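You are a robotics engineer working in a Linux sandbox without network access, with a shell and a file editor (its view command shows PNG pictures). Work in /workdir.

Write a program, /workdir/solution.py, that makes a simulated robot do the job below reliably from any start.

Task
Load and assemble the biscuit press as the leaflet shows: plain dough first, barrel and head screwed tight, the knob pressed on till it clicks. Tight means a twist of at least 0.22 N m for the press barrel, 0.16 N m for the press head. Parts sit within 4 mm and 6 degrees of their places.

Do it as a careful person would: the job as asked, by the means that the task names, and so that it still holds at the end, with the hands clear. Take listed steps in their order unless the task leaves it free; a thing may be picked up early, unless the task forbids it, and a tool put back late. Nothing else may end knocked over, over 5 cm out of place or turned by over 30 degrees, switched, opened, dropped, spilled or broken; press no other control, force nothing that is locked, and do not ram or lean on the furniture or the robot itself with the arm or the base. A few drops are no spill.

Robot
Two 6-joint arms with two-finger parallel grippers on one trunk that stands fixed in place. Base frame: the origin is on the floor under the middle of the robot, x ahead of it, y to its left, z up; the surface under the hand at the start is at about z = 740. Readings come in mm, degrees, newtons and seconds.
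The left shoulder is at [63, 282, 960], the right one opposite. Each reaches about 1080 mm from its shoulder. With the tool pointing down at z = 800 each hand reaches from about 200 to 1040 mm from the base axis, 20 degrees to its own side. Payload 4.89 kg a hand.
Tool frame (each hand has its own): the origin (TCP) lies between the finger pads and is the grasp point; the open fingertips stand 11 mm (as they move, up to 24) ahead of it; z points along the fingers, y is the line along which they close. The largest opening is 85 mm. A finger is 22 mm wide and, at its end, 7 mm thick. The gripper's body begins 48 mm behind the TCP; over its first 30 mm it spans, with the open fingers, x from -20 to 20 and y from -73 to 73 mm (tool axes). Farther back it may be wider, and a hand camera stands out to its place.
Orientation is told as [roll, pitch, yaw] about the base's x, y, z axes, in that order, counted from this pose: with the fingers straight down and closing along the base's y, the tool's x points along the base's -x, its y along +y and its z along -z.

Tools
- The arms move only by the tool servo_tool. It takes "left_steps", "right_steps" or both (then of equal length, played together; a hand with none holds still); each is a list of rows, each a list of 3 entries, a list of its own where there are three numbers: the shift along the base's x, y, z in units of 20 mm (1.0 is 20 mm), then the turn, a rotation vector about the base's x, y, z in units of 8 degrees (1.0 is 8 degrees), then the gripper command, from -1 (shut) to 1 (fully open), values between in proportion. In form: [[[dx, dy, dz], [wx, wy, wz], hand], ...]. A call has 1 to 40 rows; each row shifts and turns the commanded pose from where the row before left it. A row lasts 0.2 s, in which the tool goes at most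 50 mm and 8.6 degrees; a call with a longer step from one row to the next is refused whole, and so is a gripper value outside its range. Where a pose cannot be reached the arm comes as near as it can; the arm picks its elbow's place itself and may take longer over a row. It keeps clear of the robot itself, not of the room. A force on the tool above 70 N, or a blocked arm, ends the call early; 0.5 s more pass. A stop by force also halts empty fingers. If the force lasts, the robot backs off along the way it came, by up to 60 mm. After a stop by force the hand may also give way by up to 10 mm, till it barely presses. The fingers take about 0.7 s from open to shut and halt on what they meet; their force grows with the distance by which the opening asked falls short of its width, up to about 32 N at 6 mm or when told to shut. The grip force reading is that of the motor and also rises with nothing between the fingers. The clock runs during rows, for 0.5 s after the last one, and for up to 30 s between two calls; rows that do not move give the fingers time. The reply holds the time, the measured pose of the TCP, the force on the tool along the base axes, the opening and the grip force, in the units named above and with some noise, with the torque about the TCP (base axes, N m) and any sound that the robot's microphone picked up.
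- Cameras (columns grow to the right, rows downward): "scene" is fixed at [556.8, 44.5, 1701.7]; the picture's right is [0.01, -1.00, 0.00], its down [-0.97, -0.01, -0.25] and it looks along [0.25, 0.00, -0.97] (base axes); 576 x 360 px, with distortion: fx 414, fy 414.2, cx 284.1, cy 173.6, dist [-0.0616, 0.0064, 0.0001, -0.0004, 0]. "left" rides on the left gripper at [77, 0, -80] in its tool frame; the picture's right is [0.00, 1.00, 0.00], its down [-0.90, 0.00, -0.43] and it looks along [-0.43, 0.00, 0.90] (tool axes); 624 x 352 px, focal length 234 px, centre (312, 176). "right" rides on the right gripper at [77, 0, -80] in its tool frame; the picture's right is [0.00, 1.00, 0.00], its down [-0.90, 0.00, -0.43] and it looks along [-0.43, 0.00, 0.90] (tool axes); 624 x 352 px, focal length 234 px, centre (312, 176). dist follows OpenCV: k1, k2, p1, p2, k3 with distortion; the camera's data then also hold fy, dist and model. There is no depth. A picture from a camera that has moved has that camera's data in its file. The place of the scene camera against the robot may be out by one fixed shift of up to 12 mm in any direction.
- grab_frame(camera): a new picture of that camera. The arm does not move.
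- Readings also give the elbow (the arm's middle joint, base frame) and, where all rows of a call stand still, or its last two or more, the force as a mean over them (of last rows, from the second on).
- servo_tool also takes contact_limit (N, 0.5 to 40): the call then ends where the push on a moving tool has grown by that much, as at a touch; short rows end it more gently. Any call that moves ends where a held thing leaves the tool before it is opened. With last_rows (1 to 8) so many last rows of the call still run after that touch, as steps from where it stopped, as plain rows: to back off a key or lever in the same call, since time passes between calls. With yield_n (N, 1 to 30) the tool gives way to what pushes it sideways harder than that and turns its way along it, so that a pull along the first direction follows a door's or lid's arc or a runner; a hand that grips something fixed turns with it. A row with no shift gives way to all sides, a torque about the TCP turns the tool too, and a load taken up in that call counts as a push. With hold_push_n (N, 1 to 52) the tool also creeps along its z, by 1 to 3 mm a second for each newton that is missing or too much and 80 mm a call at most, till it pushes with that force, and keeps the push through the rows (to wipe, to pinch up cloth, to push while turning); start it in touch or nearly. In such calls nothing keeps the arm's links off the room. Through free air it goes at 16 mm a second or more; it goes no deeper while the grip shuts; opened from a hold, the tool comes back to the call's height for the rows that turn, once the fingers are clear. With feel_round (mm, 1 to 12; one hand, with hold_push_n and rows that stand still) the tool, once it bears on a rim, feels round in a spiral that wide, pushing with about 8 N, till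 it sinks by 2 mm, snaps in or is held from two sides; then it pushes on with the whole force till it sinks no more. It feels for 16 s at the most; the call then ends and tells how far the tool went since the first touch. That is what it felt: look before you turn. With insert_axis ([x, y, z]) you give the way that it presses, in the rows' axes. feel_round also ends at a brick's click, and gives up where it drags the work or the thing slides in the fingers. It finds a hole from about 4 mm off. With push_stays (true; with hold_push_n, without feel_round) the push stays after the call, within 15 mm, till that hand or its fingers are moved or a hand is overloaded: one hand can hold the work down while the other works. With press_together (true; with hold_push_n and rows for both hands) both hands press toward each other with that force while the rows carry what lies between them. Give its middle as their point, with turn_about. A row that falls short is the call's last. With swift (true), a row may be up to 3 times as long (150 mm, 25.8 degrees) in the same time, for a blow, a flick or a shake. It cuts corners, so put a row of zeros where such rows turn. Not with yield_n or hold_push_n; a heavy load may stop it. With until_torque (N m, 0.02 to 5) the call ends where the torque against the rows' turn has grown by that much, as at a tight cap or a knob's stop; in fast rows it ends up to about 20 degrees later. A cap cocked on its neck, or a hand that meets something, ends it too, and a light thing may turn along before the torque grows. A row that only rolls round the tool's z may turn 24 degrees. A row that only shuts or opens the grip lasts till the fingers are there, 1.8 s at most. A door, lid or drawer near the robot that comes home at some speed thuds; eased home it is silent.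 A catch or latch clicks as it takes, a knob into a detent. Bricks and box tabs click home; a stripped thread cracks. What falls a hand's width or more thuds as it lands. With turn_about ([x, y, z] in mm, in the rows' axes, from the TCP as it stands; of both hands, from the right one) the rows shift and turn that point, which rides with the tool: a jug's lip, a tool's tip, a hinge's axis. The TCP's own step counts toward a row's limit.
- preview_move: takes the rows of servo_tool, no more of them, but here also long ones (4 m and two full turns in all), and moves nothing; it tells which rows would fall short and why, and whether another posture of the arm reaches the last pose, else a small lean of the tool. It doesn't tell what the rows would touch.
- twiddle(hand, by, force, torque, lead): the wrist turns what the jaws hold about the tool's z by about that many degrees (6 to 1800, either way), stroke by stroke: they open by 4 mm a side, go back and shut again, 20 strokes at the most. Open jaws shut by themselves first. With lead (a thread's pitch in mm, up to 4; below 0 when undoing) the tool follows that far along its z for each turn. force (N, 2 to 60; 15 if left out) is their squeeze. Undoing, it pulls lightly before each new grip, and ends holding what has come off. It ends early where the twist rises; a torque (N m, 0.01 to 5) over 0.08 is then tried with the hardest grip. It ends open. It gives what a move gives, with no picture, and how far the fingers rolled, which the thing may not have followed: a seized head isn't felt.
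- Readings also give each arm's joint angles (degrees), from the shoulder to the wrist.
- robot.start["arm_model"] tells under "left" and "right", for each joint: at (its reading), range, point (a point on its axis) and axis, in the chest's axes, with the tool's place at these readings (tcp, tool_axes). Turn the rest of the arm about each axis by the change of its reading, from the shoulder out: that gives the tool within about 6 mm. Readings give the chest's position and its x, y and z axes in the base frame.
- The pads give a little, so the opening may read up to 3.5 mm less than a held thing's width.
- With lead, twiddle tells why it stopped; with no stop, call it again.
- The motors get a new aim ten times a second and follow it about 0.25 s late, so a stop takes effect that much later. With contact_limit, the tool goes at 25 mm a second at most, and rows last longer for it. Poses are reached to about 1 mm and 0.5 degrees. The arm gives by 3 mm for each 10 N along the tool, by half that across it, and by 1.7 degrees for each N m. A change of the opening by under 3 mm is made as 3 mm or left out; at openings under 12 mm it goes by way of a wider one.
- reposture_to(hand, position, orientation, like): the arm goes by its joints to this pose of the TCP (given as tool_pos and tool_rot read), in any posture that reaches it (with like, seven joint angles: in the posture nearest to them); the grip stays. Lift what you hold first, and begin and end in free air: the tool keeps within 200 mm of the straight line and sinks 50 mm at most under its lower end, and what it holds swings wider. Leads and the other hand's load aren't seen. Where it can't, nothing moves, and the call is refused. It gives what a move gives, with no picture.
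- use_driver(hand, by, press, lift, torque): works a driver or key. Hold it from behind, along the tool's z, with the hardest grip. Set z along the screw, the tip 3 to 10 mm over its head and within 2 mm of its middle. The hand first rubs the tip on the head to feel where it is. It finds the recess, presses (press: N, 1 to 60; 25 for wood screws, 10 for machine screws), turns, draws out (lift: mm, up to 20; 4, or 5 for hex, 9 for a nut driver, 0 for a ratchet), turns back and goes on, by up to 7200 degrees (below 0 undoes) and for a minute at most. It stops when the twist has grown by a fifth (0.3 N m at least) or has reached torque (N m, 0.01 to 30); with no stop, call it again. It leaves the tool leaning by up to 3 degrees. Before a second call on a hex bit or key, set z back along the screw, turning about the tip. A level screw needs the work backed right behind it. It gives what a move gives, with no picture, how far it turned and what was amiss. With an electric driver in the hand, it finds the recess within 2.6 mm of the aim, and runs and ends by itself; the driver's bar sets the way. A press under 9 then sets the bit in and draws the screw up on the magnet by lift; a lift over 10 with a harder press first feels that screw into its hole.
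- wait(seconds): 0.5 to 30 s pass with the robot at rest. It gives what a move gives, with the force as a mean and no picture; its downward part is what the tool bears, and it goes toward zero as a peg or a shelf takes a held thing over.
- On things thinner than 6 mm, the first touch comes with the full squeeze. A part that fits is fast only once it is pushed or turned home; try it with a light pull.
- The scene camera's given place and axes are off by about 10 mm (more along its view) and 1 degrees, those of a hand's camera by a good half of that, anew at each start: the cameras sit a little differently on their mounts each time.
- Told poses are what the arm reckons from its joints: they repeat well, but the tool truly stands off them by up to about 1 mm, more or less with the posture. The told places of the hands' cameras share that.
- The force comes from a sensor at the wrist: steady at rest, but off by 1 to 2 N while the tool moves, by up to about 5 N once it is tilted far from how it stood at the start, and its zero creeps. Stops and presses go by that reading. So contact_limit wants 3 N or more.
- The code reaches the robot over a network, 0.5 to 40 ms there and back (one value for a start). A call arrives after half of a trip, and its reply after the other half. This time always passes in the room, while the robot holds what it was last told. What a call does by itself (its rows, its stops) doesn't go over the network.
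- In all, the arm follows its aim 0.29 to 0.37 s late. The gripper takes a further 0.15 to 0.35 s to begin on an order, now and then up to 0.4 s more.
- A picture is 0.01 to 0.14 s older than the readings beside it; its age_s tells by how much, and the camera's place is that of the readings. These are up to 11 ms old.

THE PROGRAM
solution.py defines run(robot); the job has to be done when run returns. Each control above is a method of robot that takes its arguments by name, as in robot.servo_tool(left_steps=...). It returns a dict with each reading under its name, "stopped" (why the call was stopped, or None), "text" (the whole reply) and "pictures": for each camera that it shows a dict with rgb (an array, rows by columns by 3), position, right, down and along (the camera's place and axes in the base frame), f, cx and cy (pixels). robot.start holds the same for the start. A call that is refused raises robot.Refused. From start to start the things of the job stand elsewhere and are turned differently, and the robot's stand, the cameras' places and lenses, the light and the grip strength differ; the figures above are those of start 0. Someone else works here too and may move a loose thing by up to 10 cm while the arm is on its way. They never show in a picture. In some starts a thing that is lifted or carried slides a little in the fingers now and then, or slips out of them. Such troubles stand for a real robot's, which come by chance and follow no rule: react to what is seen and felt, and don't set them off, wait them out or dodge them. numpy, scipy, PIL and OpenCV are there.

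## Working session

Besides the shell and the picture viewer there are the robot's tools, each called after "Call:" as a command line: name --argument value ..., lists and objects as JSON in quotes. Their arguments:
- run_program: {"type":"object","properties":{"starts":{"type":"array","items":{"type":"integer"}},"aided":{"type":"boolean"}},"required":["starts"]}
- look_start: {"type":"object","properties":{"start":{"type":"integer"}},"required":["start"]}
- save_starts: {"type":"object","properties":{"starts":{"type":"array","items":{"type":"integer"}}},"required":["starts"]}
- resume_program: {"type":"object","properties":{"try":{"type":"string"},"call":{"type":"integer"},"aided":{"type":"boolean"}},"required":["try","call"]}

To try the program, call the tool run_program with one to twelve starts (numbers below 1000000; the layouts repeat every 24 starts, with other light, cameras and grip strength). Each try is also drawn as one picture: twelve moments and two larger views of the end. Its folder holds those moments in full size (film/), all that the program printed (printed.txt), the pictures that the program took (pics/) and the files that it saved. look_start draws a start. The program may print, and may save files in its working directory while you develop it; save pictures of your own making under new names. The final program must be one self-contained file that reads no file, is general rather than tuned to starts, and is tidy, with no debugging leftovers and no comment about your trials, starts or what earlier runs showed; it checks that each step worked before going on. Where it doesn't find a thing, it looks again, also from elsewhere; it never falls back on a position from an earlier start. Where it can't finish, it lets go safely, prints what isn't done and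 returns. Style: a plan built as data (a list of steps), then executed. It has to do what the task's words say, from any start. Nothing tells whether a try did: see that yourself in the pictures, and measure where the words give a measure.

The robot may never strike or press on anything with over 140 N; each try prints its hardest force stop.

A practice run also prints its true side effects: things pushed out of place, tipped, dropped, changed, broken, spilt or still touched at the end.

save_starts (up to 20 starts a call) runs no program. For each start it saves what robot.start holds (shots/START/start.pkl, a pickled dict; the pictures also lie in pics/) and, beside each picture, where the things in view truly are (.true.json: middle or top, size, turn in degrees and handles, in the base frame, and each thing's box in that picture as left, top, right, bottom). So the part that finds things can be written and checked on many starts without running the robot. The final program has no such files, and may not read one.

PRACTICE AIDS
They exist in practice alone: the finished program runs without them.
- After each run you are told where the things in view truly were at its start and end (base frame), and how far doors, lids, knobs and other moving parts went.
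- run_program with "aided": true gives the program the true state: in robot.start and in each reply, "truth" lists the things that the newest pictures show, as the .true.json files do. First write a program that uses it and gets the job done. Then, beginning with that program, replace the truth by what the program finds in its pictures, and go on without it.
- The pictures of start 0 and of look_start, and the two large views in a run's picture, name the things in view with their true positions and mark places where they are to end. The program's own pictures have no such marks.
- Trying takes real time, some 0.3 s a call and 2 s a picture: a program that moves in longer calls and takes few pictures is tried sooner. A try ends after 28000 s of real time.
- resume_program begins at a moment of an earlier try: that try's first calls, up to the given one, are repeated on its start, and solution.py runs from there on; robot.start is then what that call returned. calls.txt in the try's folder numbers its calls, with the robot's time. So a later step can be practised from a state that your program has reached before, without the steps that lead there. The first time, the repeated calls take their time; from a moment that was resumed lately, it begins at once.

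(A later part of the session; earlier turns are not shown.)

```bash
cd /workdir; cat dev/p6_steps.py
```

```text
# --------------------------------------------------------------------------------- the assembly

WORK_HEIGHT = 1040.0  # the highest that a hand works over the press
STANDOFF = 110.0  # from where a steadying hand comes in
THREAD_LENGTH = 7.5
SCREW_PUSH = 12.0
TOUCH_DEPTH = 7.0  # how far the fingertips feel for a part below where its top is due
TWIST_MARGIN = 0.05  # N m, for the noise of the torque reading


def sight_press(crew, picture):
    """Corrects the place of the press by its topmost part."""
    scene = crew.scene
    top = max((crew.known(name) for name in ("foot", *crew.fitted)), key=lambda thing: thing.pos[2] + thing.shape.height).copy()
    load = [hand.load for hand in crew.hands if hand.hold]
    before = top.pos.copy()
    adjust([top], [picture], [*scene.others(), *load], only_shifted, (6, 4, 2, 1.5))
    edges = picture.edges(top, [*scene.others(), *load], 2)
    if edges is None or edges.support < 0.25 * edges.length.sum():
        raise Trouble("the press is no longer where it was seen")
    scene.things["foot"].nudge(top.pos - before)
    crew.restack()


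def look_into_press(crew, hand):
    """A picture from straight over the press, with the hand beside it."""
    lens = at_height(crew.known("foot").pos, crew.rim_height() + 135)
    rot = upright(np.arange(-180, 180, 15))
    pos = lens - rot @ (LENS_PLACE + [-8, 0, 0])
    load = hand.hold.thing if hand.hold else None
    if load:
        pos[:, 2] = max(pos[0, 2], hand.pos[2] - 20)
    gap = crew.clearance(hand, pos, rot, hand.opening, load)
    best = np.argmax(np.minimum(gap, 20) - 0.05 * norm(turn_vector(rot @ hand.rot.T)))
    crew.travel(hand, pos[best], rot[best])
    picture = hand.look()
    sight_press(crew, picture)
    return picture


def bring_over(crew, hand, gap=4.0):
    """Brings the held part upright just over the top of the press, by sight."""
    hold = hand.hold
    drop = crew.rim_height() - crew.seat(hold.thing.name)[2]
    place = crew.pose_at_press(hold, drop + 30)
    if place is None:
        raise Trouble(f"the {hold.thing.name} cannot be brought to the press")
    crew.carry(hand, *place)
    picture = hand.look()
    crew.follow_load(hand, picture)
    sight_press(crew, picture)
    yaw = azimuth(-(place[1] @ turn(swing(hold.thing.axis, -UP)).T)[:, 0])
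    pos, rot = hold.poses(crew.seat(hold.thing.name) + (drop + gap) * UP, yaw)
    hand.go(at_height(pos, hand.pos[2]), rot)
    if hand.feel(pos - hand.pos, limit=4, stride=4) > 2:
        raise Trouble(f"the {hold.thing.name} hangs lower than it was seen")
    hand.settle(pos, rot)


def lower_in(crew, hand, depth, slack):
    """Lowers the held part until its underside is so deep under the press's top, trying a little aside if it is caught."""
    goal, centre, rot = crew.rim_height() - depth, hand.pos.copy(), hand.rot
    for aside in [STILL] + [0.8 * heading(angle) for angle in (0, 120, 240)] + [1.5 * heading(angle) for angle in (60, 180, 300)]:
        if aside.any():
            hand.shift((centre[2] - hand.pos[2]) * UP)
            hand.settle(centre + aside, rot)
        if hand.feel((goal - hand.load.pos[2]) * UP, limit=3) < slack:
            return
    hand.shift((centre[2] + 15 - hand.pos[2]) * UP)
    raise Trouble(f"the {hand.hold.thing.name} does not go in")


def leave(crew, hand, opening=None):
    """Lets go of a part in the press and lifts the hand off it."""
    crew.fitted.append(hand.hold.thing.name)
    crew.release(hand, opening)
    crew.restack()
    hand.go(hand.pos + 45 * UP, hand.rot, stride=12)


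def touch_top(crew, hand, name, aside=STILL):
    """How far a fitted part stands above its seat, as felt with the shut fingertips."""
    thing = crew.known(name)
    top = thing.pos + thing.shape.height * UP + aside
    hand.grip(0)
    over = at_height(top, crew.rim_height() + 22 + tip_length(0))
    crew.travel(hand, over, upright(yaw_and_tilt(hand.rot)[0]))
    hand.feel((top[2] - TOUCH_DEPTH - hand.tips[2]) * UP, limit=3)
    high = hand.tips[2] - top[2]
    hand.go(over + 15 * UP, hand.rot)
    return high


def steadying_pose(crew, point, width, hands, lifts=(0,), least_gap=5):
    """A hand and a nearly level pose of it that grip the press on its axis while the other hand works above.

    Also tells the least of the lifts by which the press has to be raised for that.
    """
    yaw, lean = np.array(list(product(range(-180, 180, 5), (-75, -82)))).T
    rot, opening, press = upright(yaw + 180, lean), min(width + 30, FULL_OPENING), ["foot", *crew.fitted]
    for lift in lifts:
        pos, choices = point + lift * UP - (tip_length(width) - 9) * rot[:, :, 2], []
        way = [pos - share * STANDOFF * rot[:, :, 2] for share in (0, 0.25, 0.5, 0.75, 1)]
        for rank, hand in enumerate(hands):
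            gap = np.min([crew.clearance(hand, p, rot, opening, ignore=press) for p in way], 0)
            above = [crew.other(hand).kin.slack(point + (lift + 80) * UP, upright(yaw + spin)) for spin in range(140, 201, 10)]
            slack = np.min([hand.kin.slack(p, rot) for p in way] + above, 0)
            usable = (gap > least_gap) & (slack > 1) & (hand.sign * rot[:, 1, 2] < 0)
            merit = np.minimum(gap, 30) / 2 + np.minimum(slack, 12) - 0.1 * lean - 3 * rank
            choices += [(merit[k], (hand, k)) for k in np.flatnonzero(usable)]
        for hand, k in best_of(choices, 12):
            if crew.way(hand, way[-1][k], rot[k]):
                return hand, pos[k], rot[k], lift
    raise Trouble("no hand can get at the press to steady it")


@contextmanager
def steadied(crew, hand, pos, rot, width):
    """Holds the press from the side with this hand while the block runs."""
    hand.asked = min(width + 30, FULL_OPENING)
    crew.travel(hand, pos - STANDOFF * rot[:, 2], rot)
    try:
        hand.go(pos - 45 * rot[:, 2], rot, stride=15)
        hand.reach_for("press", pos, rot)
        idle = hand.force
        hand.grip(0)
        if abs(hand.opening - width) > 4:
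            raise Trouble("the steadying hand has not got the press")
        hand.rest()
        hand.shift(rot[:, 1] * np.clip(GIVE * (hand.force - idle) @ rot[:, 1], -2, 2))
        yield
    finally:
        hand.grip(width + 30)
        hand.go(pos - STANDOFF * rot[:, 2], rot, stride=15)


def choose_site(crew, foot):
    """The best place for the press that both hands reach from above, and the parts that are in the way there."""
    spots = crew.scene.spots("foot")
    if foot.tilt < 3 and norm(spots - foot.pos).min() < 9:
        spots = np.vstack([foot.pos, spots])
    slack = np.min([hand.kin.slack_over(spots, WORK_HEIGHT) for hand in crew.hands], 0)
    room = crew.scene.room("foot", spots)
    cost = 999 * (slack < 2) + 2 * np.maximum(14 - slack, 0) + 0.1 * np.abs(spots[:, 1]) + 12 * (norm(spots - foot.pos) > 0)
    for name, gap in room.items():
        cost += 0.3 * np.clip(45 - gap, 0, 45 - ELBOW_ROOM) + (gap < ELBOW_ROOM) * 25 if name in PARTS else 999 * (gap < 25) + np.maximum(50 - gap, 0)
    best = cost.argmin()
    return spots[best], [name for name, gap in room.items() if gap[best] < ELBOW_ROOM]


def set_up(crew, name):
    """Stands the foot where both hands can work on it, and sharpens both cameras' places on it."""
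    for _ in range(8):
        foot = crew.inspect(name)
        crew.site, in_the_way = choose_site(crew, foot)
        for other in in_the_way:
            crew.relocate(crew.inspect(other))
        if norm(crew.site - foot.pos) < 8 and foot.tilt < 3:
            break
        if not in_the_way:
            crew.relocate(foot, [crew.site])
    else:
        raise Trouble("the foot does not stay where it is put")
    for hand in sorted(crew.hands, key=lambda hand: norm(hand.pos - foot.pos)):
        yaws = np.array([-120, -40, 40, 120]) + 15 * hand.sign
        pictures = crew.views(hand, [(foot.pos + height * UP - aside * rot[:, 0], rot) for rot in upright(yaws)
                                     for height, aside in ((90, 0), (110, 60))])
        if crew.scene.fit(foot, pictures) < GOOD_MATCH:
            raise Trouble("the foot is no longer where it was seen")
        adjust([foot], pictures, crew.scene.others(), standing_at(BOARD_TOP), (3, 2, 1.5, 1.5), [hand])


def still_outside(crew, name):
    """Whether a part has yet to be brought; one that is nowhere in sight, or was lost over the press, may be in there."""
    losses = [hand.losses.pop(name) for hand in crew.hands if name in hand.losses]
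    if name not in crew.scene.things or any(norm((pos - crew.seat(name))[:2]) < 25 for pos in losses):
        crew.fitted.append(name)
        crew.restack()
    return name not in crew.fitted


def not_inside(crew, name):
    crew.fitted.remove(name)
    del crew.scene.things[name]
    return Trouble(f"the {name} is not in the press")


def lay_in(crew, name):
    """Lets the disc fall into the foot from just over the rim, and feels that it lies flat."""
    if still_outside(crew, name):
        hand = crew.fetch(name, 14)
        bring_over(crew, hand, gap=10)
        hand.feel((crew.rim_height() - 2 - hand.tips[2]) * UP, limit=3)
        leave(crew, hand)
    hand = nearest_hand(crew)
    for aside in [STILL] + [9 * heading(angle) for angle in (0, 90, 180, 270)] + [STILL]:
        high = touch_top(crew, hand, name, aside)
        if high < 2 - TOUCH_DEPTH:
            raise not_inside(crew, name)
        if high < 2.6 and not aside.any():
            return
    raise Trouble("the disc does not lie flat")


def nearest_hand(crew):
    """The hand that is at the press; with none there, one is brought over it."""
    foot = crew.known("foot")
    hand = min(crew.hands, key=lambda hand: norm(hand.pos - foot.pos))
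    crew.park(crew.other(hand))
    if norm((hand.pos - foot.pos)[:2]) > 20:
        look_into_press(crew, hand)
    return hand


def fill_in(crew, name, hues):
    """Lowers a log of dough into the barrel, lets it slide down, and looks that it is there."""
    if still_outside(crew, name):
        hand = crew.fetch(name, 85)
        bring_over(crew, hand)
        lower_in(crew, hand, depth=hand.tips[2] - hand.load.pos[2] - 4, slack=5)
        leave(crew, hand)
    hand = nearest_hand(crew)
    picture, mouth = look_into_press(crew, hand), at_height(crew.seat(name), crew.rim_height())
    inside = mouth + [radius * heading(angle) for radius in (5, 10, 15) for angle in range(0, 360, 15)]
    if not crew.scene.tinted(picture, inside, hues):
        raise not_inside(crew, name)


def sink_in(crew, name):
    """Lets the piston slide down the barrel, and feels that it rests on both logs."""
    if still_outside(crew, name):
        hand = crew.fetch(name, 5)
        bring_over(crew, hand)
        lower_in(crew, hand, depth=11, slack=4)
        leave(crew, hand, opening=30)
    high = touch_top(crew, nearest_hand(crew), name)
    if high < 1 - TOUCH_DEPTH:
        raise not_inside(crew, name)
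    if high > 3:
        raise Trouble(f"the piston stands {high:.0f} mm over its place")


def stick_in(crew, name):
    """Lowers the rod through the head until it rests in the piston."""
    if still_outside(crew, name):
        hand = crew.fetch(name, 10)
        bring_over(crew, hand)
        lower_in(crew, hand, depth=crew.rim_height() - crew.seat(name)[2] + 1, slack=4)
        leave(crew, hand)
    high = touch_top(crew, nearest_hand(crew), name)
    if high < 1 - TOUCH_DEPTH:
        raise not_inside(crew, name)
    if high > 4:
        raise Trouble(f"the rod stands {high:.0f} mm over its place")


def stands_on_thread(crew, name):
    """Whether a threaded part is square on the press already, where it may have caught the thread."""
    thing = crew.known(name)
    off = thing.pos - crew.seat(name)
    return thing.tilt < 5 and norm(off[:2]) < 4 and off[2] < THREAD_LENGTH + 3


def take_on_thread(crew, name):
    """Grips a threaded part where it stands on the press; returns the hand."""
    for hold in crew.holds(crew.inspect(name), PARTS[name].fitting, [0]):
        if crew.approach(hold.hand, hold.pos, hold.rot, hold.opening):
            crew.grasp(hold)
            return hold.hand
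    raise Trouble(f"no hand gets at the {name} on the press")


def set_on_thread(crew, name):
    """Brings a threaded part and lowers it to where its thread is due; returns the hand."""
    hand = crew.fetch(name, THREAD_LENGTH)
    hold, taken = hand.hold, PARTS[name].fitting[0].reach * UP
    bring_over(crew, hand)
    if norm((hold.thing.pos - taken) / [1.6, 1.6, 7]) > 1 or hold.thing.tilt < 177:
        raise Trouble(f"the {name} has shifted in the fingers")
    centre = crew.seat(name)
    hand.roll(hand.room_to_roll(1))
    rot = upright(yaw_and_tilt(hand.rot)[0])
    hand.settle(at_height(centre - rot @ hold.thing.pos, hand.pos[2]), rot)
    hand.feel((centre[2] + THREAD_LENGTH - 4 - hand.load.pos[2]) * UP, limit=4, stride=1)
    return hand


def screw_on(crew, name):
    """Runs a threaded part down; one that meets no thread is set aside, to be tried the other way up."""
    begun = stands_on_thread(crew, name)
    hand = take_on_thread(crew, name) if begun else set_on_thread(crew, name)
    high = hand.load.pos[2] - crew.seat(name)[2]
    if (begun or high > THREAD_LENGTH - 3) and run_down(hand, min(high, THREAD_LENGTH) if begun else THREAD_LENGTH):
        crew.scene.things["foot"].pos[:2] = hand.pos[:2]
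        leave(crew, hand)
        return
    hand.shift(30 * UP)
    try:
        crew.set_down(hand, crew.handy_spots([hand], name))
    finally:
        if name in TWO_ENDED and high < THREAD_LENGTH - 1:
            crew.scene.tops[name] = -UP
    raise Trouble(f"the {name} takes no thread")


def run_down(hand, length):
    """Turns the held part in strokes until it seats; backs it out again if it has not sunk by that length."""
    sunk = turned = 0.0
    while turned < 5 * 360:
        hand.play([(STILL, STILL)] * 4, hold_push_n=SCREW_PUSH)
        height, stroke = hand.pos[2], min(hand.room_to_roll(-1), 320)
        seated = not hand.roll(-stroke, stride=10, hold_push_n=SCREW_PUSH, until_torque=0.15)
        sunk, turned = sunk + height - hand.pos[2], turned + stroke
        hand.check_hold()
        if not seated:
            hand.shift(GIVE * SCREW_PUSH * UP)
        if seated or (turned > 600 and sunk < 1):
            break
        hand.grip(hand.hold.opening)
        hand.roll(hand.room_to_roll(1))
        hand.grip(0)
        hand.check_hold()
    taken = sunk >= length - 2.5 and (seated or sunk > 2)
    if not taken:
        unscrew(hand, turned)
    return taken


def unscrew(hand, angle):
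    """Backs a part out of a thread that it has not taken well."""
    while angle > 0:
        hand.grip(hand.hold.opening)
        hand.roll(-hand.room_to_roll(-1))
        hand.grip(0)
        stroke = hand.room_to_roll(1)
        hand.roll(stroke, stride=10)
        hand.shift(1.5 * UP)
        angle -= stroke


def twist(hand, tight, idle):
    """Turns in small steps until the twist is well over what counts as tight; returns the most reached."""
    most, stalled, aim = 0.0, 0, tight + 2 * TWIST_MARGIN
    for _ in range(int(hand.room_to_roll(-1) / 2) - 15):
        hand.play([(STILL, -(2 if most < 0.6 * tight else 1) * UP)] + [(STILL, STILL)] * 2)
        now = hand.torque[2] - idle
        most, stalled = max(most, now), (stalled + 1) * (now < most + 0.02)
        if most > aim or (most > 0.6 * tight and stalled > 3):
            break
    for stride in (3, 6):  # in a weak grip the pads creep, and only a brisk turn gets more through them
        if most < tight + TWIST_MARGIN:
            hand.roll(-15, stride, until_torque=float(aim - hand.torque[2] + idle))
            most = aim if "torque" in hand.stopped else most
    return most


def tighten(crew, name, tight, against, height, width, lifts):
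    """Turns a part tight while the other hand holds the part that it is screwed to, lifted to where that hand gets at it."""
    grip, point = PARTS[name].fitting[0], lambda: crew.seat(against) + height * UP
    helper, _, side_rot, lift = steadying_pose(crew, point(), width, crew.hands[::-1], lifts)
    driver = crew.other(helper)
    crew.park(helper)
    rot = upright(azimuth(side_rot[:, 2]) + 190)
    place = lambda: crew.seat(name) + grip.reach * UP
    holding = lambda: abs(driver.opening - grip.width) < 4
    driver.asked = grip.width + 16
    crew.travel(driver, place() + 60 * UP, rot)
    sight_press(crew, driver.look())
    driver.reach_for(name, place(), rot)
    driver.grip(0)
    try:
        if holding():
            driver.shift(lift * UP, stride=6)
            driver.rest(5)
        if not holding():
            raise Trouble(f"the {name} is not between the fingers")
        idle = driver.torque[2]
        _, pos, side_rot, _ = steadying_pose(crew, point(), width, [helper], [lift], least_gap=2)
        with steadied(crew, helper, pos, side_rot, width):
            reached = twist(driver, tight, idle)
    finally:
        driver.rest()
        if lift and holding():
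            driver.feel((place()[2] - 4 - driver.pos[2]) * UP, limit=4, stride=3)
        driver.grip(grip.width + 16)
        driver.go(at_height(driver.pos, place()[2] + 60), driver.rot, stride=15)
    crew.park(helper)
    if reached < tight + TWIST_MARGIN:
        raise Trouble(f"the {name} took only {reached:.2f} N m")
    print(f"{name} tightened with {reached:.2f} N m")


def snap_on(crew, name):
    """Sets the knob on the rod; the other hand then pushes the rod up into it, which spares the dough."""
    hands = sorted(crew.hands, key=lambda hand: -norm(crew.known(name).pos - hand.kin.base))
    helper, _, side_rot, _ = steadying_pose(crew, crew.seat("rod") + 62 * UP, 10, hands)
    hand = crew.fetch(name, 10, [crew.other(helper)])
    bring_over(crew, hand)
    rot = upright(azimuth(side_rot[:, 2]) + 180) @ turn(swing(hand.hold.thing.axis, -UP))
    hand.go(hand.pos + 10 * UP, hand.rot)
    hand.settle(crew.seat(name) + 17 * UP - rot @ hand.hold.thing.pos, rot)
    lower_in(crew, hand, depth=10, slack=4)
    _, pos, side_rot, _ = steadying_pose(crew, crew.seat("rod") + 62 * UP, 10, [helper], least_gap=2)
    with steadied(crew, helper, pos, side_rot, 10):
        helper.sounds.clear()
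        risen = 0
        while risen < 26 and not any("snap" in sound or "click" in sound for sound in helper.sounds):
            helper.shift(2 * UP)
            risen += 2
        clicked = risen < 26
        helper.shift(2 * UP)
        helper.shift(-(risen - 3) * UP, stride=3)
    if not clicked:
        raise Trouble("the knob did not click")
    leave(crew, hand)


@dataclass(frozen=True)
class Step:
    words: str
    action: Callable
    part: str
    details: dict = field(default_factory=dict)


PLAN = [
    Step("stand the foot within reach", set_up, "foot"),
    Step("lay the disc in the foot", lay_in, "disc"),
    Step("screw the barrel on", screw_on, "barrel"),
    Step("tighten the barrel", tighten, "barrel", dict(tight=0.22, against="foot", height=25, width=64.4, lifts=(22, 36, 50, 70))),
    Step("load the plain dough", fill_in, "plain", dict(hues=(40, 100))),
    Step("load the cocoa dough", fill_in, "cocoa", dict(hues=(-10, 40))),
    Step("put the piston in", sink_in, "piston"),
    Step("screw the head on", screw_on, "head"),
    Step("tighten the head", tighten, "head", dict(tight=0.16, against="barrel", height=60, width=48.8, lifts=(0, 20, 40))),
    Step("put the rod in", stick_in, "rod"),
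    Step("press the knob on", snap_on, "knob"),
]
ATTEMPTS = 8


@contextmanager
def if_possible():
    try:
        yield
    except Exception as trouble:
        print(f"while drawing back: {trouble}")


def free_hands(crew):
    """Draws both hands back and sets down whatever is held; failing a free place, right where the hand is."""
    for hand in sorted(crew.hands, key=lambda hand: -hand.pos[2]):
        with if_possible():
            hand.go(hand.pos + 25 * UP, hand.rot, stride=8)
        if hand.hold:
            with if_possible():
                crew.set_down(hand, crew.handy_spots([hand], hand.hold.thing.name), tilt=90 * hand.hold.part.slender)
        if hand.hold:
            hand.shift((TABLE_TOP - hand.tips[2]) * UP, stride=2, contact_limit=3)
            crew.release(hand)
            hand.shift(HOVER * UP)
        hand.grip(max(hand.asked, hand.opening + 10))


def bring_back(crew):
    """Takes the half-built press straight back to its site, barely off the board, if it has a free lane."""
    scene, foot = crew.scene, crew.inspect("foot")
    press = [thing for thing in scene.others() if norm((thing.pos - foot.pos)[:2]) < 10]
    names, lift = [thing.name for thing in press], (BOARD_TOP + 4 - foot.lowest) * UP
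    lane = np.linspace(STILL, (crew.site - foot.pos) * [1, 1, 0], 10)
    if any(gap.min() < 1 for name, gap in scene.room("foot", foot.pos + lane).items() if name not in names):
        return
    handles = [name for name in ("barrel", "head") if name in crew.fitted] or ["foot"]
    holds = [hold for name in handles for hold in crew.holds(crew.known(name), PARTS[name].moving, np.arange(-60, 61, 15))]
    for hold in sorted(holds, key=lambda hold: hold.cost):
        hand, poses = hold.hand, hold.pos + np.vstack([lane + lift, lane[-1] + HOVER * UP])
        if (crew.clearance(hand, poses, np.array([hold.rot] * len(poses)), hold.opening, ignore=names).min() > 3
                and crew.approach(hand, hold.pos, hold.rot, hold.opening)):
            hand.reach_for("press", hold.pos, hold.rot)
            hand.grip(0)
            if abs(hand.opening - hold.width) < 4 and hand.shift(lift, stride=3):
                hand.shift(lane[-1], stride=4, contact_limit=6)
                hand.feel(-8 * UP)
            hand.grip(hold.opening)
            for thing in press:
                thing.nudge((hand.pos - hold.pos) * [1, 1, 0])
            hand.go(hand.pos + HOVER * UP, hold.rot, stride=15)
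            crew.survey()
            return


def take_stock(crew):
    """Looks over the table, and brings the press back if it has left its site."""
    crew.survey()
    if crew.site is not None and norm(crew.known("foot").pos - crew.site) > 15:
        if crew.fitted:
            bring_back(crew)
        else:
            set_up(crew, "foot")


def carry_out(crew, step):
    for attempt in range(ATTEMPTS):
        try:
            if attempt or crew.scene is None:
                take_stock(crew)
            step.action(crew, step.part, **step.details)
            return True
        except Exception as trouble:
            print(f"{step.words}: {trouble}")
            free_hands(crew)
    return False


def run(robot):
    crew = Crew(robot)
    todo = list(PLAN)
    while todo and carry_out(crew, todo[0]):
        print(f"done: {todo.pop(0).words}")
    for step in todo:
        print(f"NOT DONE: {step.words}")
    for hand in sorted(crew.hands, key=lambda hand: -hand.pos[2]) if crew.scene else ():
        with if_possible():
            crew.park(hand)
```

```bash
cd /workdir/dev; cp p5_crew.py p5_crew.py.cradle_tip; grep -n "def floor" -A8 p4_finding.py; grep -n "def best_of" -A6 p*.py; grep -n "def gap" -A12 p4_finding.py; cat dry.py
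```

```text
73:    def floor(self, points, margin=-0.5):
74-        local = (points - self.board.pos) @ self.board.rot
75-        return np.where((np.abs(local[..., :2]) < self.board.shape.stretch + margin).all(-1), BOARD_TOP, TABLE_TOP)
76-
77-    def support(self, points):
78-        """The height of what a thing with these points rests on: the floor, or the holder if its middle is over that."""
79-        holder = self.things.get("holder")
80-        if holder is None:
81-            return self.floor(points)
p4_finding.py:59:def best_of(pairs, count):
p4_finding.py-60-    return [item for _, item in sorted(pairs, key=lambda pair: -pair[0])[:count]]
p4_finding.py-61-
p4_finding.py-62-
p4_finding.py-63-class Scene:
p4_finding.py-64-    """What is known of the things on the table, and how to find them in pictures."""
p4_finding.py-65-
85:    def gap(self, points, ignore, most):
86-        """Distance to the nearest thing, to the leaflet that leans behind the board, or to the wall and its door."""
87-        x, y, z = np.moveaxis((points - self.board.pos) @ self.board.rot, -1, 0)
88-        to_room = [0.8 * (LEAFLET_FOOT - x) + 0.6 * z, WALL - y, norm((points - self.board.pos - DOOR_LEVER) * [0.5, 1, 1]) - 80]
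89-        gap = np.minimum(np.minimum.reduce(to_room), most)
90-        for thing in self.others(*ignore):
91-            (x0, y0, z0), reach = (thing.middle - self.board.pos) @ self.board.rot, thing.shape.extent + most
92-            near = (z < z0 + reach) & (np.abs(y - y0) < reach) & (np.abs(x - x0) < reach)
93-            skim = 1.3 * UP * (thing.name == "holder")  # fingertips may skim over its top for what lies there
94-            gap[near] = np.minimum(gap[near], thing.distance(points[near] + skim))
95-        return gap
96-
97-    def others(self, *names):
"""dry.py [-v] N ...: kinematic dry run of the planner. N<24 true layout; N>=24 layout N%24 with things shuffled."""
from lib import *
import pickle, traceback, os
from multiprocessing import Pool
cv2.setNumThreads(1)
import lib; G=vars(lib)
if not os.path.exists('layouts.pkl'):
    L={}
    for s in range(96,120):
        d=load(s); st=d['start']
        for p in st['pictures'].values(): p['rgb']=np.zeros((4,4,3),np.uint8)
        L[s%24]=(st,d['truth'])
    pickle.dump(L,open('layouts.pkl','wb'))
LAY=pickle.load(open('layouts.pkl','rb'))
def drop(t,sc):
    pts=t.placed(t.shape.rings).reshape(-1,3); t.nudge(np.array([0,0,(sc.floor(pts)-pts[:,2]).max()]))
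def world(n):
    st,T=LAY[n%24]; W=true_things(T); rng=np.random.default_rng(n); board=W.pop('board'); board.pos[2]=740; sc=Scene(board)
    W['holder'].pos[2]=752; W['holder'].rot=turn(T['beech holder']['yaw']*UP)
    for k,nm in NAMES.items():
        o=T[nm]
        if k!='board' and o['tilt']>3 and k!='barrel':
            t=Thing(k,STILL.copy(),turn((rng.uniform(0,360) if k=='knob' else -90)*UP)@turn([0,o['tilt'],0])); t.nudge(o['centre']-t.middle); drop(t,sc); W[k]=t
    if W['barrel'].tilt>45 and rng.random()<0.5: W['barrel'].flip()
    if n>=24:
        for k in rng.permutation(['foot','barrel','plain','cocoa','piston','head','knob','foot'])[:3]:
            for _ in range(50):
                t=W[k].copy(); t.nudge(heading(rng.uniform(0,360))*rng.uniform(30,100),rng.uniform(0,360)*UP)
                if k not in('foot','head') and n>=120 and rng.random()<0.4:
                    t.nudge(STILL,swing(t.axis,turn(rng.uniform(0,360)*UP)@turn([0,rng.choice(t.shape.rest_tilts),0])@UP))
                drop(t,sc); pts=t.placed(t.shape.hull)
                if (sc.floor(pts)==752).all() and all(o.distance(np.r_[pts,t.placed(t.shape.skin)]).min()>5 for kk,o in W.items() if kk!=k): W[k]=t; break
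    if n>=240 and W['barrel'].tilt>45:
        t=W['barrel']; w=unit(np.cross(t.axis,UP))*rng.choice([-1,1])
        for _ in range(60):
            pts=t.placed(np.r_[t.shape.hull,t.shape.skin])+w
            if (sc.floor(pts)!=752).any() or any(o.distance(pts).min()<0.5 for kk,o in W.items() if kk!='barrel'): break
            t.nudge(w)
    return st,board,W
class Fake:
    Refused=KeyboardInterrupt
    def __init__(s,st): s.start=st; s.calls=0; s.crew=None; s.worst=(99,''); s.slack=99; s.rows=0
    def servo_tool(s,left_steps=None,right_steps=None,**k):
        h=s.crew.hands[left_steps is None]; pos,rot=h.pos.copy(),h.rot.copy(); s.calls+=1; P=[]; R=[]
        for d,w,g in left_steps or right_steps:
            pos=pos+np.array(d)*20; rot=turn(np.array(w)*8)@rot; P.append(pos); R.append(rot); s.rows+=1
            assert norm(np.array(d))<=2.5 and (norm(np.array(w))<=8.6/8 or (norm(np.array(d))==0 and norm(np.cross(w,rot[:,2]))<0.02 and norm(np.array(w))<=3))
        s.slack=min(s.slack,h.kin.slack(np.array(P),np.array(R)).min())
        if s.slack<-8: raise RuntimeError(f'out of reach {h.side} {pos}')
        o=s.crew.other(h); gap=o.distance(hand_points(round(h.opening))@np.array(R).transpose(0,2,1)+np.array(P)[:,None]).min()
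        if gap<s.worst[0]: s.worst=(round(gap),s.step)
        w=(g+1)*42.5; sq=0
        tip=pos+rot[:,2]*(tip_length(40)-3)
        if w<h.opening+0.1:
            for t in [*s.crew.scene.others()]+([h.load] if h.hold else []) if s.crew.scene else []:
                ys=np.arange(-44,44,0.2); pts=(tip-np.array([0,3,6,9])[:,None,None]*rot[:,2]+np.array([0,3])[:,None,None,None]*rot[:,2]+ys[:,None]*rot[:,1]); ins=(t.distance(pts)<0).any((0,1))
                if ins.any() and w<np.ptp(ys[ins])<h.opening+2: 
                    sq=3
                    if not(t.name in PARTS and PARTS[t.name].soft): w=np.ptp(ys[ins])
        if g==-1 and getattr(s,'steady',None) and h is s.helper: w=s.steady
        elif g==-1 and s.step.startswith('tighten') and getattr(h,'was',0)==-1: w=h.opening
        h.was=g
        if h.hold and w<h.hold.width: w,sq=(w if h.hold.part.soft else h.hold.width),3
        e=Rotation.from_matrix(rot@FINGERS_DOWN.T).as_euler('xyz',degrees=True); n=h.side+'_'
        return {n+'tool_pos':pos,n+'tool_rot':e,n+'contact_force':STILL,n+'torque':STILL,n+'gripper_width':w,n+'grasp_force':sq,'text':'heard: snap'}
ORIG={k:G[k] for k in('touch_top','screw_on','carry_out','steadying_pose','steadied','bring_back')}; O={k:getattr(Crew,k) for k in('pick','set_down','__init__','shove','survey')}; feel0=Hand.feel; roll0=Hand.roll
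def one(n):
    st,board,W=world(n); rb=Fake(st); out=[]; t0=time.time(); ev=[]; S=dict(sunk=0,flipped=False)
    def init(c,r): O['__init__'](c,r); rb.crew=c
    Crew.__init__=init; Hand.look=lambda h:None; G['adjust']=lambda *a,**k:None
    Crew.find_the_board=lambda c:setattr(c,'scene',Scene(board)); Scene.calibrate=lambda sc,*a:sc.white.update(a=1)
    def search(sc,k,p,least):
        t=W[k].copy()
        if t.axis@sc.tops.get(k,STILL)<0: t.flip()
        if k=='barrel': S['flipped']=t.axis@W[k].axis<0
        sc.things[k]=t
    Scene.search=search; Scene.gone=lambda *a:False; Scene.colour_share=lambda *a:1; Scene.match=lambda *a:1; Scene.fit=lambda *a:1; Scene.tinted=lambda *a:True
    Crew.sight_of_load=lambda c,p,near:near; Crew.follow_load=lambda *a:None; G['sight_press']=lambda *a:None; G['twist']=lambda *a:0.4
    def pick(c,h): ev.append(f'{h.thing.name}:{h.hand.side[0]}{h.lean:.0f}'); O['pick'](c,h)
    def set_down(c,h,*a,**k):
        nm=h.hold.thing.name; O['set_down'](c,h,*a,**k); t=c.scene.things[nm].copy()
        if t.tilt<PARTS[nm].rocking+5: t.nudge(STILL,swing(t.axis,UP))
        elif nm=='piston' and t.tilt<150: t.nudge(STILL,unit(swing(UP,t.axis))*(122-t.tilt))
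        drop(t,c.scene)
        if nm=='barrel' and S['flipped']: t.flip()
        W[nm]=t; ev.append(f'>({t.middle[0]:.0f},{t.middle[1]:.0f},{t.tilt:.0f})')
    def shove(c,t):
        b=t.pos.copy(); out.append('shove '+t.name); O['shove'](c,t); W[t.name].nudge(t.pos-b); ev.append(f'shove{np.round(t.pos-b)}')
    Crew.shove=shove
    Crew.pick=pick; Crew.set_down=set_down
    def touch(c,h,nm,*a): ORIG['touch_top'](c,h,nm,*a); return 0
    G['touch_top']=touch
    @contextmanager
    def steady(c,h,p,r,w):
        rb.steady=w; rb.helper=h; ev.append(f'[{h.side[0]} az{azimuth(r[:,2]):.0f} z{p[2]:.0f}]')
        with ORIG['steadied'](c,h,p,r,w): rb.steady=None; yield
    G['steadied']=steady
    def feel(h,by,*a,**k):
        c=rb.crew
        if rb.step.startswith('screw') and k.get('stride')==1 and h.hold and norm((h.load.pos-c.seat('foot'))[:2])<5 and not(h.hold.thing.name=='barrel' and S['flipped']):
            feel0(h,by+4*UP,*a,**k); S['sunk']=0; return 4
        if h.hold and by[2]<0:
            room=(h.load.placed(h.load.shape.hull)[:,2]-752).min(); by=by*min(1,max(room,0.01)/-by[2])
        return feel0(h,by,*a,**k)
    def roll(h,by,*a,**k):
        r=roll0(h,by,*a,**k)
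        if k.get('until_torque'):
            d=min(-by/360*2.5,7.6-S['sunk']); h.pos[2]-=d; S['sunk']+=d
            if S['sunk']>7.55: return False
            h.pos[2]-=0
        return r
    Hand.check_hold=lambda h:None; Hand.feel=feel; Hand.roll=roll; G['GIVE']=0
    rng=np.random.default_rng(n); when=rng.integers(2,11) if os.environ.get('MOVE') else -1
    def survey(c):
        if S.get('bb'): W['foot']=c.scene.things['foot'].copy()
        O['survey'](c)
    def bring(c):
        S['bb']=True; b=c.known('foot').pos.copy(); site=c.site.copy(); ORIG['bring_back'](c); S['bb']=False
        if norm(c.known('foot').pos-site)>5: out.append(f'STAYS at {b.round()} step {when}')
    Crew.survey=survey; G['bring_back']=bring
    def carry(c,s):
        rb.step=s.words
        if PLAN.index(s)==when:
            for _ in range(99):
                t=W['foot'].copy(); t.nudge(heading(rng.uniform(0,360))*rng.uniform(30,110)); pts=t.placed(t.shape.hull)
                if (c.scene.floor(pts)==752).all() and all(W[k].distance(np.r_[pts,t.placed(t.shape.skin)]).min()>8 for k in c.loose() if k!='foot'): W['foot']=t; break
            for h in c.hands: c.park(h)
            try: take_stock(c)
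            except Trouble as e: out.append(f'stock {e}')
        return ORIG['carry_out'](c,s)
    G['carry_out']=carry
    G['print']=lambda x:None if x.startswith('done') or 'tightened' in x else out.append(x)
    try: run(rb)
    except Exception: out.append(traceback.format_exc()[-500:])
    bad=[o for o in out if 'meets no thread' not in o]
    msgs=[o for o in dict.fromkeys(bad) if not o.startswith('NOT')]
    f=W['foot'].pos
    return f"{n} {'FAIL' if any(o.startswith(('NOT','Trace')) or 'Error' in o for o in out) else 'ok'} picks {sum(':' in e for e in ev)} foot {f[0]:.0f},{f[1]:.0f} {time.time()-t0:.0f}s slack {rb.slack:.0f} hands {rb.worst}", msgs, ' '.join(ev)
if __name__=='__main__':
    v='-v' in sys.argv; q='-q' in sys.argv; ns=[]
    for a in sys.argv[1:]:
        if a[0]!='-': ns+=list(range(*map(int,a.split(':')))) if ':' in a else [int(a)]
    for head,msgs,ev in Pool(2).imap(one,ns):
        if not q or msgs: sys.stdout.write(head+(' | '+' | '.join(msgs) if msgs else '')+('\n    '+ev if v else '')+'\n'); sys.stdout.flush()
```

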